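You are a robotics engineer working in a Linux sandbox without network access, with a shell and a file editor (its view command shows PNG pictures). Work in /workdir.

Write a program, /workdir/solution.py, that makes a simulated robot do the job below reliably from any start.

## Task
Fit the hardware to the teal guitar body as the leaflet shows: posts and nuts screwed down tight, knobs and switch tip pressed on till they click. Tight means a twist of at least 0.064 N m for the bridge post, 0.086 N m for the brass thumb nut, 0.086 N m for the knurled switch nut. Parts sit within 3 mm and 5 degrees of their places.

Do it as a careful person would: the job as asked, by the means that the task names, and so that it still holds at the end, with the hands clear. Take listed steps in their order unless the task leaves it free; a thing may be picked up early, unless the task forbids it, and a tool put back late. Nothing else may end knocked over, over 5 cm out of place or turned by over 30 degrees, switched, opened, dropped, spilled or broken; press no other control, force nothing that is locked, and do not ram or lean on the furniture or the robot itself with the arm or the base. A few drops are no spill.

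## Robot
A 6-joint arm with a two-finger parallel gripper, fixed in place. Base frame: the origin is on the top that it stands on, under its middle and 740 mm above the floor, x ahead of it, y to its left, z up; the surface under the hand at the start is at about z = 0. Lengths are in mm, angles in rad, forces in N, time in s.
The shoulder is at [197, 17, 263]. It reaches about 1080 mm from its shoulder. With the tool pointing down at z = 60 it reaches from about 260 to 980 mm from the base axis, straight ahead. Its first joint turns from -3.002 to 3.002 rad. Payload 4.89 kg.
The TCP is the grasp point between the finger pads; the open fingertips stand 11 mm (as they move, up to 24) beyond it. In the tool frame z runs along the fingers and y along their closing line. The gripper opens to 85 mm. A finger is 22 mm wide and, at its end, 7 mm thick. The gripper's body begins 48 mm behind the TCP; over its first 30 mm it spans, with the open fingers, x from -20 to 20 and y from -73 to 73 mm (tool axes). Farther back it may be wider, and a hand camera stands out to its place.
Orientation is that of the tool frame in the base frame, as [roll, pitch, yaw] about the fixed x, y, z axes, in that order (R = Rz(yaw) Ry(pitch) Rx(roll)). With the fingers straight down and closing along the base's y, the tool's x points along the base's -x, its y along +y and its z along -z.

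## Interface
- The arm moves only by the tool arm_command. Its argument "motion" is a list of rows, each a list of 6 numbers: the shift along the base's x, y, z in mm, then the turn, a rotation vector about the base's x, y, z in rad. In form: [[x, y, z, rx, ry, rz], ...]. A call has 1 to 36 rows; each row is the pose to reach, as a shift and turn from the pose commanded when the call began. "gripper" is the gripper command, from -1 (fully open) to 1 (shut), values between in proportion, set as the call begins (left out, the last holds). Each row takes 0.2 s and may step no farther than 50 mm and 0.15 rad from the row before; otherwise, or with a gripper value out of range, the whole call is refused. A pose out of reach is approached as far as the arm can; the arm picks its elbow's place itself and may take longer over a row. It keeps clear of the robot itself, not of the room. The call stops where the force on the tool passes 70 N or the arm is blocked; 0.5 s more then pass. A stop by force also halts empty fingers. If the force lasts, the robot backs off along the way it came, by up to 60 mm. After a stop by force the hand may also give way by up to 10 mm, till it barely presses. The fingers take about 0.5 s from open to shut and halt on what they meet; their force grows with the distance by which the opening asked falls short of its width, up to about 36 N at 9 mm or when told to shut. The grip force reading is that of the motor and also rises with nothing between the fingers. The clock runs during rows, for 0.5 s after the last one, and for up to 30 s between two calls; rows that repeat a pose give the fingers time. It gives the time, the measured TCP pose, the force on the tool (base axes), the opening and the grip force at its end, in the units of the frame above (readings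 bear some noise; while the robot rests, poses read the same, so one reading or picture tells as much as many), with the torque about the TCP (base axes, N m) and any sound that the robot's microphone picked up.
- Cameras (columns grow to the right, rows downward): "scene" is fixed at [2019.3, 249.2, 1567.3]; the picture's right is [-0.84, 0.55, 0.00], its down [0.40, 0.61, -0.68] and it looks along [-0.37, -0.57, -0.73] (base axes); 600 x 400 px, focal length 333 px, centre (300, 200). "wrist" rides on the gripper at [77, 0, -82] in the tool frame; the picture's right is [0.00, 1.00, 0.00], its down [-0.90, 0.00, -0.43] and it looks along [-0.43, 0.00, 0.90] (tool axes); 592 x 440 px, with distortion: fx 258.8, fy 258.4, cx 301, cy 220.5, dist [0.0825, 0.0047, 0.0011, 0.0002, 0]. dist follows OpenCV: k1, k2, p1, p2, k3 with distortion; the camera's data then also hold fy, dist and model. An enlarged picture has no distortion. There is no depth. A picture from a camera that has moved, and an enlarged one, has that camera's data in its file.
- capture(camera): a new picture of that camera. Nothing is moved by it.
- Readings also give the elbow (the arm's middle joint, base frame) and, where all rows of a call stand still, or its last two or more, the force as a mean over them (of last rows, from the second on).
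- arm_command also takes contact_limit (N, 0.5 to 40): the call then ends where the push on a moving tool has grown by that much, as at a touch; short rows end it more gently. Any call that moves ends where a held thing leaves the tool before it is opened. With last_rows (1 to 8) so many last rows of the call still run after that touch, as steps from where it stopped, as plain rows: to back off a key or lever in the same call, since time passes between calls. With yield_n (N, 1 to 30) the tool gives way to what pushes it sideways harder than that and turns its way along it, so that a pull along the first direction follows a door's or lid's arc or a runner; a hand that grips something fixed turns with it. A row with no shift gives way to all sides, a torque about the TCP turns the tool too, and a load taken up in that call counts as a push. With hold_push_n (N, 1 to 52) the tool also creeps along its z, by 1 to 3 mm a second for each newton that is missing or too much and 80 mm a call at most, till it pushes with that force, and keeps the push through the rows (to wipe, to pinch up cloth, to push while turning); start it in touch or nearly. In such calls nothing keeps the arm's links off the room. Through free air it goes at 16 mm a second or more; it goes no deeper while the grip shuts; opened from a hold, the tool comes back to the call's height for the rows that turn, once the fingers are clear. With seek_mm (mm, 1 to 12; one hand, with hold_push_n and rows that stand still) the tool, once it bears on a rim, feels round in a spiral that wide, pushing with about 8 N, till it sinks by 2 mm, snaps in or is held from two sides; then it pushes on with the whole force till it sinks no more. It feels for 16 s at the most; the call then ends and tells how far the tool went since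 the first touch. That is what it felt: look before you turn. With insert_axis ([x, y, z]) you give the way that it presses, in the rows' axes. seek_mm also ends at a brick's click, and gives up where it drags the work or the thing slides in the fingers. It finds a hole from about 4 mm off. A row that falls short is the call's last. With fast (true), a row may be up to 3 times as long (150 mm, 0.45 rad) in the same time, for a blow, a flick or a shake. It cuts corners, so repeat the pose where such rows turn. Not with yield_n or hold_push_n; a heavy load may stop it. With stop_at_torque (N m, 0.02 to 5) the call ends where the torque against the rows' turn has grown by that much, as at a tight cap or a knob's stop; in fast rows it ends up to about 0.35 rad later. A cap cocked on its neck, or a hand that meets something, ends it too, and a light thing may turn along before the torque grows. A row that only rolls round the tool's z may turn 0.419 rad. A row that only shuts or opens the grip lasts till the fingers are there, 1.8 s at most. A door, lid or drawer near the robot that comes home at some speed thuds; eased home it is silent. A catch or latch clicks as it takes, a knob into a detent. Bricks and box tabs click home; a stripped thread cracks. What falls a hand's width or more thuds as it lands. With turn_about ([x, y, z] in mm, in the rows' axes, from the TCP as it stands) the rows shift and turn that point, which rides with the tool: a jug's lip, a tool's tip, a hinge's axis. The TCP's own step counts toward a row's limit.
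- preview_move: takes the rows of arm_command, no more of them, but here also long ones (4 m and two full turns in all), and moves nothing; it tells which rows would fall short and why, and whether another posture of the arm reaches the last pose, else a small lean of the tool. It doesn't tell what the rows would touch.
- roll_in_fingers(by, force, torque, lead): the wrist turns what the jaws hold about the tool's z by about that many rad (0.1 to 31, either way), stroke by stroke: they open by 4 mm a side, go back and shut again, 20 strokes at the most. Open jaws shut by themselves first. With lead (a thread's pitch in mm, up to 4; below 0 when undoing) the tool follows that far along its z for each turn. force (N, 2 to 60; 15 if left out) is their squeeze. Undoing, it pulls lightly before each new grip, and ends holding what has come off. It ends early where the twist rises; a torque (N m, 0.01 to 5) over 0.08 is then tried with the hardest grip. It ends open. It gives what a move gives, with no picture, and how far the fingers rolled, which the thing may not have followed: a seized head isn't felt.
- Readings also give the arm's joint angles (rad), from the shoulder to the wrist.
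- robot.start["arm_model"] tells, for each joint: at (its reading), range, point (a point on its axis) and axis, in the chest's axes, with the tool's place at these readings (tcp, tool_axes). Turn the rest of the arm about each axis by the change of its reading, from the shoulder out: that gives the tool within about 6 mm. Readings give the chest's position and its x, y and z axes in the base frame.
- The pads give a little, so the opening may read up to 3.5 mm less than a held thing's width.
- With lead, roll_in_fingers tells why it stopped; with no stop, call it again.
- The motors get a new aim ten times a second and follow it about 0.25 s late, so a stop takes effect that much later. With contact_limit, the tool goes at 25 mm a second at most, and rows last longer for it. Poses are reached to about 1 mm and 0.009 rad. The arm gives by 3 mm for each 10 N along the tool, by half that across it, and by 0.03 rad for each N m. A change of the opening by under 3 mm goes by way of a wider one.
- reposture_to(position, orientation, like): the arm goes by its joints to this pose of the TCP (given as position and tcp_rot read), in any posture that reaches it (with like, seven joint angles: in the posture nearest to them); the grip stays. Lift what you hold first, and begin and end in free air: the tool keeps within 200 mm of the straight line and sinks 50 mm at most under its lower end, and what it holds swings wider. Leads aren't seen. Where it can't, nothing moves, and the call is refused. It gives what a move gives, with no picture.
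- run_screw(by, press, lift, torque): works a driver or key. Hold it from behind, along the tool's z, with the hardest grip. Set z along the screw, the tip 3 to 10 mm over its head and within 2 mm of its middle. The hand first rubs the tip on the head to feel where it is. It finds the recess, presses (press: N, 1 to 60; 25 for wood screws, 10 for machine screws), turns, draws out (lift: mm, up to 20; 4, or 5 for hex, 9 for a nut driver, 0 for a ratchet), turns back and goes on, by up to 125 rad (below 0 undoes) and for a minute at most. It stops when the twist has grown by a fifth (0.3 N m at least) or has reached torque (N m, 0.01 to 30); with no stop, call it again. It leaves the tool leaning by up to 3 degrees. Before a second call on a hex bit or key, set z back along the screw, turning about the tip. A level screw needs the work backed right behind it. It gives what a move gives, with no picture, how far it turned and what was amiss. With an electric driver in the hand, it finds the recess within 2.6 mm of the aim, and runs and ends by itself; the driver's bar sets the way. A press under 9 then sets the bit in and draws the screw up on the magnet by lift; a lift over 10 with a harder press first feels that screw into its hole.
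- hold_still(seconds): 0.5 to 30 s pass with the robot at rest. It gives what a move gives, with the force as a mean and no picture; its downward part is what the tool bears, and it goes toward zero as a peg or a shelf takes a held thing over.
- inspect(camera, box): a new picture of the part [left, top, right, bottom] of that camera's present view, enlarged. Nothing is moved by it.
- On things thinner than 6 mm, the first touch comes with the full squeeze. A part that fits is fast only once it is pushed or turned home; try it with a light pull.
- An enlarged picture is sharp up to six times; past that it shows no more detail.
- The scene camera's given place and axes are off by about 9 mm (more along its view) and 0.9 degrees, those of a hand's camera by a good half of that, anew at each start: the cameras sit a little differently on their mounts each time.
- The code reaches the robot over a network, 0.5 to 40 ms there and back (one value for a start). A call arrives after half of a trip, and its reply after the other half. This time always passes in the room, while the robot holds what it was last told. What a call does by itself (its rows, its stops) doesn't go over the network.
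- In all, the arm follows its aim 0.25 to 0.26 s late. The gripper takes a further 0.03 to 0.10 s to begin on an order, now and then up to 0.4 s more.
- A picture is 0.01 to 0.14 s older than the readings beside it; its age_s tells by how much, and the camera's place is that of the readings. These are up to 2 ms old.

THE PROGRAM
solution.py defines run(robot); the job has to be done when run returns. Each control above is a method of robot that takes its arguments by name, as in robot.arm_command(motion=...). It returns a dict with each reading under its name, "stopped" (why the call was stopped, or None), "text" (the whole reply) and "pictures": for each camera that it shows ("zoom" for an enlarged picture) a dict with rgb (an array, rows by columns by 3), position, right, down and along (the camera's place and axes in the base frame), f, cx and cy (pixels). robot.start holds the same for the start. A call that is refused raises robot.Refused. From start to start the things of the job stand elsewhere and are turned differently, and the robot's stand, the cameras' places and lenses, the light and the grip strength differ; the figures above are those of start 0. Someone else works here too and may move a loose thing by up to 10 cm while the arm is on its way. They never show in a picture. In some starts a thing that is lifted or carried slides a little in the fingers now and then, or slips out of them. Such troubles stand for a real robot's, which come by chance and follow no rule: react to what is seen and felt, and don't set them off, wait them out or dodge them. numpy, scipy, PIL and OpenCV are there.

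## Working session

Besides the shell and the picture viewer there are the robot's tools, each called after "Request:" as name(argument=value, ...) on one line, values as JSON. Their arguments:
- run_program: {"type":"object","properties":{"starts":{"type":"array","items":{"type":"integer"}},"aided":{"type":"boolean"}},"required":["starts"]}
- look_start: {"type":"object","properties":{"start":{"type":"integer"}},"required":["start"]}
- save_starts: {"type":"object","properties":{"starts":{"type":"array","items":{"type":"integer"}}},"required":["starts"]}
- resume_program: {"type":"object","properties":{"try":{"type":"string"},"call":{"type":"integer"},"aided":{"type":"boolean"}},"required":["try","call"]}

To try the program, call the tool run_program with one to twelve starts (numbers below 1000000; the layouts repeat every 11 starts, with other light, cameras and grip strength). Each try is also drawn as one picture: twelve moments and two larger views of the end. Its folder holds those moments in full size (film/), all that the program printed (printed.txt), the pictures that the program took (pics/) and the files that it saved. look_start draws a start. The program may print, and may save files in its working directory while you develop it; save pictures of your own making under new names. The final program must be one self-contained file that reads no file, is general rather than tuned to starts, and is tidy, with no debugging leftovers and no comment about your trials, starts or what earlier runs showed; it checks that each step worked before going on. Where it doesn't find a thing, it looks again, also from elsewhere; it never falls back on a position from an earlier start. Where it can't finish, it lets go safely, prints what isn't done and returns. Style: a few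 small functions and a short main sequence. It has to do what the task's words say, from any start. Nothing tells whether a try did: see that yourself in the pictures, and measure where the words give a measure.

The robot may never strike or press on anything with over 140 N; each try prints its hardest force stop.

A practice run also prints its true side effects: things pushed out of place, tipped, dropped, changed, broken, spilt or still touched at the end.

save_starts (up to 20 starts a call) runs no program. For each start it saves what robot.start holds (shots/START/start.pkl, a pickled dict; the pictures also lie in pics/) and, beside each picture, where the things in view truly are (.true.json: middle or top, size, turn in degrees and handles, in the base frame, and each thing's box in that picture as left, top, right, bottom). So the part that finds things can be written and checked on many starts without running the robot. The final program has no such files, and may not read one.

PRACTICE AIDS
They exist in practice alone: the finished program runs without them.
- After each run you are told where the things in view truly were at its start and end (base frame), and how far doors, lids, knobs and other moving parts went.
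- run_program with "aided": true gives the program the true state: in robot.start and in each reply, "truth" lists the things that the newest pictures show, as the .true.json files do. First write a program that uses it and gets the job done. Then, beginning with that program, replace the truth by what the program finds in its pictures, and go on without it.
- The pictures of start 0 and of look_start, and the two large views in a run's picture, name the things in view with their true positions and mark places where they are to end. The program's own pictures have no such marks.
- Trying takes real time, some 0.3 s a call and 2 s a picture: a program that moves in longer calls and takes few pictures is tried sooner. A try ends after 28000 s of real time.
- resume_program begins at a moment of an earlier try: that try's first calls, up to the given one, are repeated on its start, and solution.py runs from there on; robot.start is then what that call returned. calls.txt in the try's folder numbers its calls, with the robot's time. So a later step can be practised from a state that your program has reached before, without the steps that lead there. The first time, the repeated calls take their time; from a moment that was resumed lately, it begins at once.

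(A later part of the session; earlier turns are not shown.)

View /workdir/v/a.png

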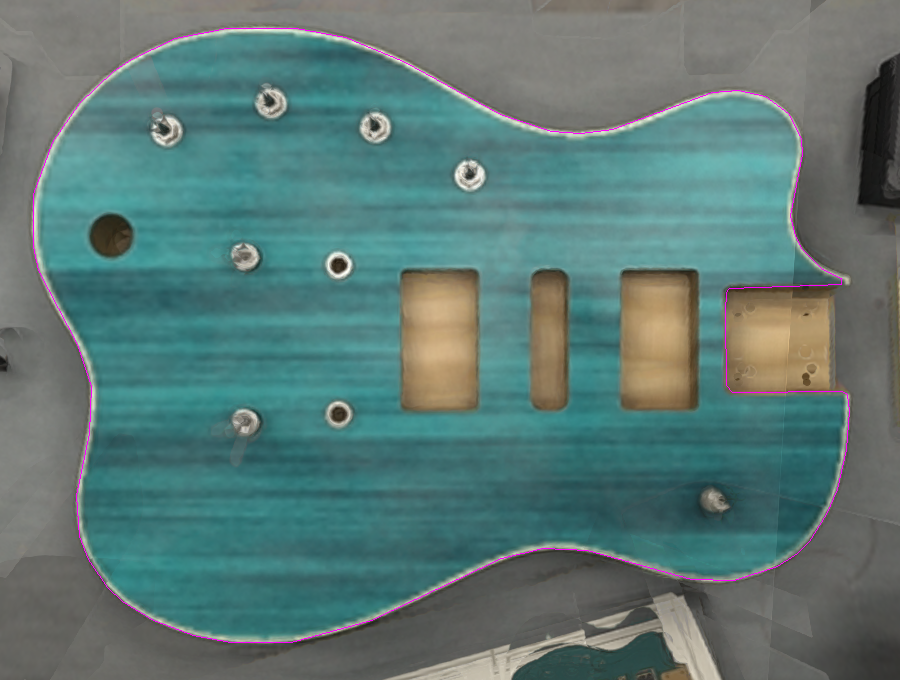

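```bash
mkdir -p /workdir/src; cd /workdir/src; cat > a_shapes.py <<'E'
"""Fit the hardware to the teal guitar body, in the order of the leaflet.

Every thing is known by its edges. The hand camera is calibrated on the body, the loose parts are
looked for around it, and each part is measured before it is gripped, in the fingers and on its seat.
Lengths are in mm, angles in rad, poses are 4 x 4 matrices. The hand's frame has its origin at the TCP,
z up along the fingers, y along their closing line and the camera on its -x side.
"""
from dataclasses import dataclass, field
from itertools import product

import cv2
import numpy as np
from numpy.linalg import inv, norm
from scipy.optimize import least_squares
from scipy.spatial.transform import Rotation

X, Y, Z, ROLL, PITCH, YAW = range(6)
FLAT = (X, Y, YAW)


class Trouble(Exception):
    """A step did not work."""


# ---------------------------------------------------------------- geometry

def frame(at=(0, 0, 0), yaw=0.0, tilt=0.0):
    pose = np.eye(4)
    pose[:3, :3] = Rotation.from_euler("ZY", [yaw, tilt]).as_matrix()
    pose[:3, 3] = at
    return pose


def nudge(change):
    """The pose of a shift and a rotation vector."""
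    pose = frame(change[:3])
    pose[:3, :3] = Rotation.from_rotvec(change[3:]).as_matrix()
    return pose


def carry(pose, points):
    return np.asarray(points) @ pose[:3, :3].T + pose[:3, 3]


def raised(pose, by):
    return frame((0, 0, by)) @ pose


def yaw_of(pose):
    return np.arctan2(-pose[0, 1], pose[1, 1])


def tilt_of(pose):
    return np.arctan2(-pose[2, 0], pose[2, 2])


def wrap(angle, period=2 * np.pi):
    return (angle + period / 2) % period - period / 2


# ---------------------------------------------------------------- the things

# An edge point is a row: place, outward normal, and when it shows. A RIM always shows, a FOOT
# where its wall faces the camera, and SKIN where the line of sight grazes it.
RIM, FOOT, SKIN = range(3)


def trace(corners, z, shows=RIM):
    """Edge points spread evenly along a closed level polygon that runs anticlockwise."""
    corners = np.vstack([corners, corners[:1]])
    run = np.r_[0, np.cumsum(norm(np.diff(corners, axis=0), axis=1))]
    count = int(np.clip(run[-1], 24, 300))
    steps = (np.arange(count) + 0.5) * run[-1] / count
    xy = np.c_[np.interp(steps, run, corners[:, 0]), np.interp(steps, run, corners[:, 1])]
    ahead = np.roll(xy, -1, axis=0) - np.roll(xy, 1, axis=0)
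    normal = ahead[:, ::-1] * (1, -1) / norm(ahead, axis=1, keepdims=True)
    return np.c_[xy, np.full(count, z), normal, np.zeros(count), np.full(count, shows)]


def slab(half_x, half_y, corner, z, at=(0, 0), shows=RIM):
    turn = (np.arange(96) + 0.5) * np.pi / 48
    way = np.c_[np.cos(turn), np.sin(turn)]
    return trace(way * corner + np.sign(way) * (half_x - corner, half_y - corner) + at, z, shows)


def circle(radius, z, at=(0, 0), shows=RIM):
    return slab(radius, radius, radius, z, at, shows)


def dome(radius, z):
    """The skin of an upright cylinder that ends in a half ball about height z."""
    turn, rise = (a.ravel() for a in np.meshgrid(np.radians(np.arange(0, 360, 2)), np.radians(np.arange(0, 90, 3))))
    ball = np.c_[np.cos(turn) * np.cos(rise), np.sin(turn) * np.cos(rise), np.sin(rise)]
    walls = [np.c_[ball[:180] * radius + (0, 0, h), ball[:180]] for h in np.arange(1, z, 1.0)]
    skin = np.vstack([np.c_[ball * radius + (0, 0, z), ball]] + walls)
    return np.c_[skin, np.full(len(skin), SKIN)]


def poles(rows):
    return [circle(2.35, 22, (x, y)) for x in range(-25, 26, 10) for y in rows]


@dataclass(eq=False)
class Kind:
    """A kind of thing. Its frame stands in the middle of its underside, x along its length."""
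    name: str
    size: tuple             # length, width, height
    face: float             # height of the face by which it is recognised
    edges: np.ndarray
    grip: float = 0.0       # height of the fingertips when they hold it
    rest: float = 0.0       # height at which it waits on its holder

    def __post_init__(self):
        self.edges = np.vstack(self.edges)
        self.round = self.size[0] == self.size[1]


POST = Kind("bridge post", (18, 18, 30), 18, [circle(8.4, 18), circle(1.1, 30), circle(8.9, 12.3, shows=FOOT)],
            grip=13, rest=4)
THUMB_NUT = Kind("brass thumb nut", (16, 16, 10), 10, [circle(7.3, 10), circle(3.75, 10), circle(7.9, 0.5, shows=FOOT)],
                 grip=2, rest=16)
TAILPIECE = Kind("tailpiece", (101, 19, 12), 11.5, [slab(49.8, 8.8, 8.8, 11.2), circle(3.43, 12, (-41, 0)),
                                                    circle(3.43, 12, (41, 0))], grip=2.5)
BRIDGE = Kind("saddle bridge", (88, 13, 12.5), 9.3, [slab(43.3, 6.3, 6.3, 9.2), circle(2.42, 9.4, (-37, 0)),
                                                     circle(2.42, 9.4, (37, 0))], grip=2)
JACK_CUP = Kind("jack cup", (29, 29, 25.4), 25, [circle(3.25, 24.2), circle(9, 24.2), circle(9.95, 25.4),
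                                                 circle(13.45, 25.4), circle(14.4, 24.4, shows=FOOT)], grip=20)
DISC = Kind("switch disc", (33, 33, 2), 2, [circle(16.4, 2), circle(6.45, 2)], grip=-3, rest=20)
SWITCH_NUT = Kind("switch nut", (20, 20, 8), 8, [circle(9.3, 8), circle(6.75, 8), circle(9.9, 0.4, shows=FOOT)],
                  grip=1.5, rest=12)
TIP = Kind("switch tip", (9, 9, 17), 12.5, [dome(4.5, 12.5), circle(4.3, 0.3, shows=FOOT)], grip=4, rest=12)
KNOB = Kind("control knob", (24, 24, 16), 16, [circle(7.73, 16.1), circle(11.75, 0.4, shows=FOOT)], grip=4)
SILVER_PICKUP = Kind("silver pickup", (70, 38, 22), 21.5, [slab(34.4, 18.4, 2.5, 21)] + poles((-9.4, 9.4)), grip=11.5)
BLACK_PICKUP = Kind("black pickup", (70, 38, 22), 21.5, [slab(34.7, 18.8, 2.9, 20.1)] + poles((-9.4, 9.4)), grip=11.5)
SLIM_PICKUP = Kind("slim white pickup", (70, 18, 22), 21.5, [slab(34.65, 8.7, 7.9, 21.5)] + poles((0,)), grip=11.5)
WIDE_RING = Kind("wide pickup ring", (88, 46, 7), 7, [slab(43.6, 22.9, 2.9, 7), slab(35.6, 19.6, 3.1, 7)]
                 + [circle(1.3, 7, at) for at in product((-40, 40), (-17, 17))], grip=1.2)
SLIM_RING = Kind("slim pickup ring", (88, 26, 7), 7, [slab(43.6, 12.95, 2.9, 7), slab(35.6, 9.65, 6.1, 7)]
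                 + [circle(1.3, 7, (x, 0)) for x in (-40, 40)], grip=1.2)
POST_HOLDER = Kind("post holder", (176, 48, 16), 16, [slab(87.5, 23.5, 4, 15.7)])
SWITCH_HOLDER = Kind("switch parts holder", (140, 48, 12), 12, [slab(69.5, 23.5, 4, 11.7)])

# The body's frame stands on the table under the middle of the two bushings, x toward the neck.
TOP = 42.0
BUSHINGS = [(0, 37), (0, -37)]
STUDS = [(-46, 41), (-46, -41)]
POTS = [(-86, -104), (-34, -118), (18, -106), (65, -82)]
JACK, SWITCH = (-114, -52), (186, 80)
CAVITIES = [(50, 0), (105, 0), (160, 0)]
OUTLINE = np.array([
    (-130, -118), (-114, -134), (-104, -140), (-82, -151), (-57, -156), (-22, -156), (2, -152), (32, -140),
    (80, -113), (106, -104), (120, -104), (136, -106), (186, -124), (199, -125), (212, -122), (224, -113),
    (230, -101), (231, -93), (225, -62), (228, -52), (231, -46), (241, -36), (254, -29), (254, 35), (253, 54),
    (248, 74), (243, 87), (234, 100), (218, 113), (197, 120), (176, 120), (124, 105), (102, 104), (80, 109),
    (16, 140), (-24, 151), (-55, 151), (-74, 148), (-94, 140), (-109, 130), (-116, 124), (-126, 110), (-130, 98),
    (-132, 78), (-126, 46), (-124, 23), (-132, 2), (-151, -35), (-154, -47), (-154, -73), (-144, -99)], float)
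MARKS = {
    **{at: np.vstack([circle(6.4, 44, at), circle(4.26, 44, at)]) for at in BUSHINGS},
    **{at: np.vstack([circle(6.38, 45.9, at), circle(2, 64, at)]) for at in STUDS},
    **{at: np.vstack([circle(7.3, 42.55, at), circle(2, 56.2, at)]) for at in POTS},
    JACK: circle(11.2, TOP, JACK),
    SWITCH: np.vstack([circle(5, 52, SWITCH), circle(1.1, 68.7, SWITCH), circle(6, 51, SWITCH, FOOT)]),
    CAVITIES[0]: slab(19.55, 35.55, 3.2, TOP, CAVITIES[0]),
    CAVITIES[1]: slab(9.55, 35.55, 6.2, TOP, CAVITIES[1]),
    CAVITIES[2]: slab(19.55, 35.55, 3.2, TOP, CAVITIES[2]),
}
BODY = Kind("guitar body", (410, 309, TOP), TOP, [trace(OUTLINE, TOP)] + [MARKS[at][::3] for at in CAVITIES + [JACK]])


E
cat > b_vision.py <<'E'
# ---------------------------------------------------------------- seeing

class Shot:
    """A picture without distortion, and the pose of the camera that took it."""

    def __init__(self, picture, pose):
        self.rgb = cv2.GaussianBlur(picture["rgb"].astype(np.float32), (0, 0), 0.7)
        self.f, self.centre = picture["f"], np.array([picture["cx"], picture["cy"]])
        self.pose = pose

    def pixels(self, points):
        seen = (points - self.pose[:3, 3]) @ self.pose[:3, :3]
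        return seen[..., :2] / np.maximum(seen[..., 2:], 1.0) * self.f + self.centre

    def covers(self, pixels, margin=3):
        return ((pixels > margin) & (pixels < np.array(self.rgb.shape[1::-1]) - margin)).all(axis=-1)

    def sample(self, pixels):
        return cv2.remap(self.rgb, pixels.astype(np.float32), None, cv2.INTER_CUBIC, borderMode=cv2.BORDER_REPLICATE)


def showing(edges, pose, shot):
    """The edge points that the camera can see, and the direction of the edge at each."""
    sight = carry(inv(pose), shot.pose[:3, 3]) - edges[:, :3]
    sight /= norm(sight, axis=1, keepdims=True)
    facing, shows = (sight * edges[:, 3:6]).sum(axis=1), edges[:, 6]
    along = np.cross(edges[:, 3:6], np.where(shows[:, None] == SKIN, sight, (0, 0, 1)))
    keep = (shows == RIM) | (shows == FOOT) & (facing > 0.05) | (shows == SKIN) & (abs(facing) < 0.012)
    return edges[keep, :3], along[keep]


def edge_gaps(shot, points, along, window):
    """For each point: its normal in the picture, and how far along it, in pixels, the nearest strong edge
    lies (NaN for none). Also the pixels to a mm."""
    at = shot.pixels(points)
    normal = (shot.pixels(points + 0.01 * along) - at)[:, ::-1] * (1, -1)
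    normal /= norm(normal, axis=1, keepdims=True) + 1e-12
    scale = shot.f / np.median((points - shot.pose[:3, 3]) @ shot.pose[:3, 2])
    reach = max(window * scale, 1.5)
    steps = np.arange(-np.ceil(reach) - 1, np.ceil(reach) + 1.1, 0.5)
    sideways = normal[:, None, ::-1] * (1, -1)
    line = at[:, None] + steps[:, None] * normal[:, None]
    profile = sum(shot.sample(line + k * sideways) for k in (-1, 0, 1)) / 3
    slope, steps = norm(profile[:, 2:] - profile[:, :-2], axis=2), steps[1:-1]
    before, peak, after = slope[:, :-2], slope[:, 1:-1], slope[:, 2:]
    merit = peak * (peak >= before) * (peak > after) * np.exp(-0.5 * (steps[1:-1] / reach) ** 2)
    best = np.arange(len(at)), merit.argmax(axis=1)
    bend = np.minimum(before[best] - 2 * peak[best] + after[best], -1e-6)
    gap = steps[1:-1][best[1]] + 0.25 * (before[best] - after[best]) / bend
    return normal, np.where((merit[best] > 2.5) & shot.covers(at), gap, np.nan), scale


def fit(shot, edges, pose, free=FLAT, window=1.5, trust=3.0):
    """Move the pose along its free axes till the edges lie on those of the picture, which may be up to
    `window` mm off. Where the picture leaves it open, the pose stays within about `trust` mm of the guess.
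    Returns the pose and the share of the edge points that the picture bears out."""
    unit = np.array([1, 1, 1, 0.03, 0.03, 0.03])[:, None] * np.eye(6)
    axes, moved = unit[list(free)], np.zeros(len(free))
    for reach in [*np.geomspace(window, 0.3, 6), 0.3, 0.3]:
        points, along = showing(edges, pose, shot)
        normal, gap, scale = edge_gaps(shot, carry(pose, points), along @ pose[:3, :3].T, reach)
        good = np.isfinite(gap)
        if good.sum() < 8:
            return pose, 0.0
        points, normal, gap = points[good], normal[good], gap[good]
        here = shot.pixels(carry(pose, points))
        slopes = np.array([((shot.pixels(carry(pose @ nudge(0.01 * axis), points)) - here) * normal).sum(axis=1)
                           for axis in axes]).T / 0.01
        step, hold = np.zeros(len(free)), (2 / trust) ** 2
        for _ in range(6):
            weight = 1 / (1 + ((gap - slopes @ step) / max(0.3 * reach * scale, 0.5)) ** 2)
            step = np.linalg.solve(slopes.T * weight @ slopes + hold * np.eye(len(free)),
                                   slopes.T @ (weight * gap) - hold * moved)
        pose, moved = pose @ nudge(step @ axes), moved + step
    return pose, support(shot, edges, pose)


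def support(shot, edges, pose):
    points, along = showing(edges, pose, shot)
    points = carry(pose, points)
    _, gap, scale = edge_gaps(shot, points, along @ pose[:3, :3].T, 0.8)
    inside = shot.covers(shot.pixels(points)).sum()
    return (abs(gap) < max(0.25 * scale, 0.8)).sum() / max(inside, 0.5 * len(points))


def grain(image):
    """The direction of the edges in an image, with the angle doubled and the strength capped."""
    across, down = cv2.Sobel(image, -1, 1, 0, scale=1 / 8), cv2.Sobel(image, -1, 0, 1, scale=1 / 8)
    xx, yy, xy = ((a * b).sum(axis=2) for a, b in ((across, across), (down, down), (across, down)))
    return cv2.GaussianBlur(np.dstack([xx - yy, 2 * xy]) / (xx + yy + 30)[..., None], (0, 0), 0.8)


def search(shot, kind, guess, reach, yaws, step, count=1):
    """The best rough poses of a kind within `reach` of the guess, in its plane, turned by any of the yaws."""
    edges = kind.edges[(kind.edges[:, 6] != FOOT) & (abs(kind.edges[:, 2] - kind.face) < 2.5)]
    if (edges[:, 6] == SKIN).any():
        edges = circle(kind.size[0] / 2, kind.face)
    radius = int(norm(edges[:, :2], axis=1).max() / step) + 2
    line = np.arange(-int(reach / step) - radius, int(reach / step) + radius + 1) * step
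    plane = np.dstack([*np.meshgrid(line, line), np.full((len(line), len(line)), kind.face)])
    pixels = shot.pixels(carry(guess, plane))
    picture = grain(shot.sample(pixels)) * shot.covers(pixels)[..., None].astype(np.float32)
    scores = []
    for yaw in yaws:
        spots = np.round(carry(frame(yaw=yaw), edges[:, :3])[:, :2] / step).astype(int) + radius
        double = 2 * (np.arctan2(edges[:, 4], edges[:, 3]) + yaw)
        stencil = np.zeros((2 * radius + 1, 2 * radius + 1, 2), np.float32)
        np.add.at(stencil, (spots[:, 1], spots[:, 0]), np.c_[np.cos(double), np.sin(double)] / len(edges))
        scores.append(cv2.matchTemplate(picture, stencil, cv2.TM_CCORR))
    best, turn = np.max(scores, axis=0), np.argmax(scores, axis=0)
    found = []
    for _ in range(count):
        row, column = np.unravel_index(best.argmax(), best.shape)
        shift = line[column + radius], line[row + radius], 0
        found.append((guess @ frame(shift, yaws[turn[row, column]]), float(best[row, column])))
        cv2.circle(best, (int(column), int(row)), int(0.6 * kind.size[1] / step), -1, -1)
    return found


def colour(shot, pose, points):
    return np.median(shot.sample(shot.pixels(carry(pose, points))[None])[0], axis=0)


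E
cat > c_arm.py <<'E'
# ---------------------------------------------------------------- moving

TOOL = np.diag([-1.0, 1.0, -1.0, 1.0])      # the tool's axes in the hand's frame
STILL = [0.0] * 6


class Arm:
    """The robot in terms of hand poses."""

    def __init__(self, robot):
        self.robot = robot
        self.note(robot.start)
        self.lens = robot.start["pictures"]["wrist"]
        camera = frame(self.lens["position"])
        camera[:3, :3] = Rotation.from_matrix(np.c_[self.lens["right"], self.lens["down"], self.lens["along"]]).as_matrix()
        self.mount = inv(self.pose) @ camera
        self.axis = np.array(robot.start["arm_model"]["point"][0][:2]) + robot.start["chest position"][:2]

    def note(self, reply):
        self.reply = reply
        self.pose = frame(reply["position"])
        self.pose[:3, :3] = Rotation.from_euler("xyz", reply["tcp_rot"]).as_matrix() @ TOOL[:3, :3]
        self.width = reply["grip_width"]
        self.force = np.array(reply.get("mean force", reply["ft_force"]))
        return reply

    def bearing(self, point):
        return np.arctan2(point[1] - self.axis[1], point[0] - self.axis[0])

    def polar(self, pose):
        """Bearing, radius, height, yaw from the bearing (within the last joint's range) and tilt."""
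        bearing = self.bearing(pose[:3, 3])
        radius = norm(pose[:2, 3] - self.axis)
        return np.array([bearing, radius, pose[2, 3], wrap(yaw_of(pose) - bearing + 0.3) - 0.3, tilt_of(pose)])

    def path(self, poses, step=40.0):
        """Poses in short steps through the given ones, swinging round the robot's axis."""
        between, last = [], self.pose
        for pose in poses:
            start, change = self.polar(last), self.polar(pose) - self.polar(last)
            way = np.hypot(change[0] * max(start[1], start[1] + change[1]), norm(change[1:3]))
            count = int(max(way / step, np.hypot(change[0] + change[3], change[4]) / 0.12)) + 1
            for share in np.arange(1, count) / count:
                bearing, radius, z, yaw, tilt = start + share * change
                at = self.axis + radius * np.array([np.cos(bearing), np.sin(bearing)])
                between.append(frame((*at, z), bearing + yaw, tilt))
            between.append(pose)
            last = pose
        return between

    def rows(self, poses):
        turns = [Rotation.from_matrix(pose[:3, :3] @ self.pose[:3, :3].T).as_rotvec() for pose in poses]
        return [[*map(float, pose[:3, 3] - self.pose[:3, 3]), *map(float, turn)] for pose, turn in zip(poses, turns)]

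    def reaches(self, poses):
        steps = self.path(poses)
        stride = len(steps) // 30 + 1
        chosen = [pose for k, pose in enumerate(steps) if k % stride == 0 or any(pose is goal for goal in poses)]
        try:
            return "short" not in self.robot.preview_move(motion=self.rows(chosen))["text"]
        except self.robot.Refused:
            return False

    def move(self, *poses, step=40.0):
        """Go through free air and come to rest."""
        steps = self.path(poses, step)
        while steps:
            rows, steps = self.rows(steps[:22]), steps[22:]
            reply = self.note(self.robot.arm_command(motion=rows + rows[-1:] * 3))
            if reply["stopped"] or "out of reach" in reply["text"]:
                raise Trouble(f"a move ended early ({reply['stopped'] or 'out of reach'})")

    def route(self, goal, height):
        """The way to a pose by way of the given height."""
        height = max(height, min(self.pose[2, 3], goal[2, 3]))
        return [raised(pose, height - pose[2, 3]) for pose in (self.pose, goal) if pose[2, 3] < height - 2] + [goal]

    def shoot(self, point, span):
        """An enlarged picture, `span` mm wide, about a point."""
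        camera, lens = self.pose @ self.mount, self.lens
        seen = carry(inv(camera), point)
        ray = seen[:2] / seen[2]
        middle = np.array([lens["cx"], lens["cy"]]) + lens["f"] * ray * (1 + lens.get("dist", [0])[0] * ray @ ray)
        size = np.array(lens["rgb"].shape[1::-1], float)
        half = size / 2 * np.clip(span * lens["f"] / seen[2] / size[0], 1 / 6, 0.98)
        middle = np.clip(middle, half, size - half)
        box = [*map(float, middle - half), *map(float, middle + half)]
        return Shot(self.robot.inspect(camera="wrist", box=box)["pictures"]["zoom"], camera)

    def look(self, point, distance, span, turn=0.0, tilts=(0.2, 0.5, -0.1, 0.8, -0.35)):
        """A picture of a point from as nearly above as the arm allows; None where it is out of reach."""
        for tilt in tilts:
            pose = frame(point, self.bearing(point) + turn, tilt) @ frame(distance * np.array([-0.2, 0, 0.98]))
            pose = pose @ frame(-self.mount[:3, 3])
            way = self.route(pose, 140)
            if self.reaches(way):
                self.move(*way)
                return self.shoot(point, span)
        return None


E
cat > d_body.py <<'E'
# ---------------------------------------------------------------- the body and the camera's mount

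def find_body(arm):
    """The rough pose of the body, from high views all round the robot."""
    arm.move(raised(arm.pose, 420 - arm.pose[2, 3]))
    start = arm.bearing(arm.pose[:3, 3])
    for bearing in sorted(np.radians([-55, 25, -15, -100, 70, -140, 115]), key=lambda b: abs(b - start)):
        spot = np.r_[arm.axis + 500 * np.array([np.cos(bearing), np.sin(bearing)]), TOP]
        shot = arm.look(spot, 480, 2000)
        if shot is None:
            continue
        for pose, score in search(shot, BODY, frame((*spot[:2], 0)), 330, np.radians(np.arange(0, 360, 2)), 4.0, 2):
            red, green, blue = colour(shot, pose, np.c_[0.7 * OUTLINE, np.full(len(OUTLINE), TOP)])
            if score > 0.3 and min(green, blue) > 1.15 * red:
                return pose
    raise Trouble("the guitar body was not found")


def sight_body(shot, guess, edges):
    """The pose at which the body shows in a picture, though the camera's place may be well off."""
    turns = np.radians(np.arange(-4, 4.1, 1))
    rough = [search(shot, BODY, raised(guess, dz), 25, turns, 1.2)[0] for dz in (-12, -8, -4, 0, 4, 8, 12)]
    pose, _ = fit(shot, BODY.edges, max(rough, key=lambda found: found[1])[0], range(6), 3.0, 10.0)
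    return fit(shot, edges, pose, range(6), 2.0, 10.0)


def calibrate(arm, body):
    """Find where the camera truly sits on the hand, from views of the body's marks at several turns and
    tilts of the hand. Returns the body's pose."""
    edges, views = np.vstack(list(MARKS.values())), []
    for turn, tilt in ((0, 0.2), (0, 0.8), (1.5, 0.7), (2.3, 0.0), (-1.5, 0.7), (-1.5, -0.15), (-2.9, 0.5), (0, -0.15)):
        shot = arm.look(carry(body, (15, -25, TOP)), 215, 270, turn, (tilt,))
        if shot is None:
            continue
        pose, share = sight_body(shot, body, edges)
        if share > 0.55:
            points = edges[shot.covers(shot.pixels(carry(pose, edges[:, :3]))), :3][::10]
            views.append((shot, arm.pose, points, shot.pixels(carry(pose, points))))
            body = frame(pose[:3, 3], yaw_of(pose)) if len(views) == 1 else body
    if len(views) < 5:
        raise Trouble("the body's marks were not seen from enough sides")

    def unpack(change):
        return arm.mount @ nudge(change[:6]), body @ frame(change[6:9], change[9])

    def misses(change):
        mount, pose = unpack(change)
        for shot, hand, _, _ in views:
            shot.pose = hand @ mount
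        return np.concatenate([shot.pixels(carry(pose, points)) - seen for shot, _, points, seen in views]).ravel()

    result = least_squares(misses, np.zeros(10), loss="soft_l1", x_scale="jac")
    if np.median(abs(result.fun)) > 1.0:
        raise Trouble("the views of the body do not agree")
    arm.mount, body = unpack(result.x)
    return body


E
cat > ../hook.py <<'E'


# ======== development hooks
import pickle as _pk, time as _tm
np.set_printoptions(precision=2,suppress=True,linewidth=200)
_LOG=[]
_shoot=Arm.shoot
def _shoot2(self,point,span):
    rob=self.robot
    class W:
        def inspect(s,**k):
            s.r=rob.inspect(**k); return s.r
    self.robot=w=W()
    try: shot=_shoot(self,point,span)
    finally: self.robot=rob
    p=dict(w.r['pictures']['zoom']); p['rgb']=cv2.imencode('.png',p['rgb'])[1]
    import sys
    f=sys._getframe(1); tag=f.f_code.co_name+'<'+f.f_back.f_code.co_name
    _LOG.append(dict(pic=p,hand=self.pose.copy(),mount=self.mount.copy(),point=np.array(point),span=span,truth=w.r.get('truth'),tag=tag,clock=self.reply['clock'],width=self.width))
    shot.idx=len(_LOG)-1
    return shot
Arm.shoot=_shoot2
_run=run
def run(robot):
    try: _run(robot)
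    finally: _pk.dump(_LOG,open('log.pkl','wb'))
E
cat > ../e1.py <<'E'
def run(robot):
    arm=Arm(robot); m0=arm.mount
    body=find_body(arm); print('rough',body[:3,3],np.degrees(yaw_of(body)))
    body=calibrate(arm,body); d=inv(m0)@arm.mount
    print('body',body[:3,3],np.degrees(yaw_of(body)),'mount',d[:3,3],Rotation.from_matrix(d[:3,:3]).as_rotvec(degrees=True))
    for at in [(-290,150),(-290,-50),(390,100),(390,-80)]:
        print(at,arm.look(carry(body,(*at,10)),330,360) is not None,tilt_of(arm.pose))
    _LOG[0]['body']=body
    arm.look(carry(body,(50,150,10)),480,2000,0.9 if body[1,3]<0 else 1.2,(0.7,0.5))
E
cd ..; cat src/*.py e1.py hook.py > solution.py; python3 -c "import solution"
```

```text
(no output)
```

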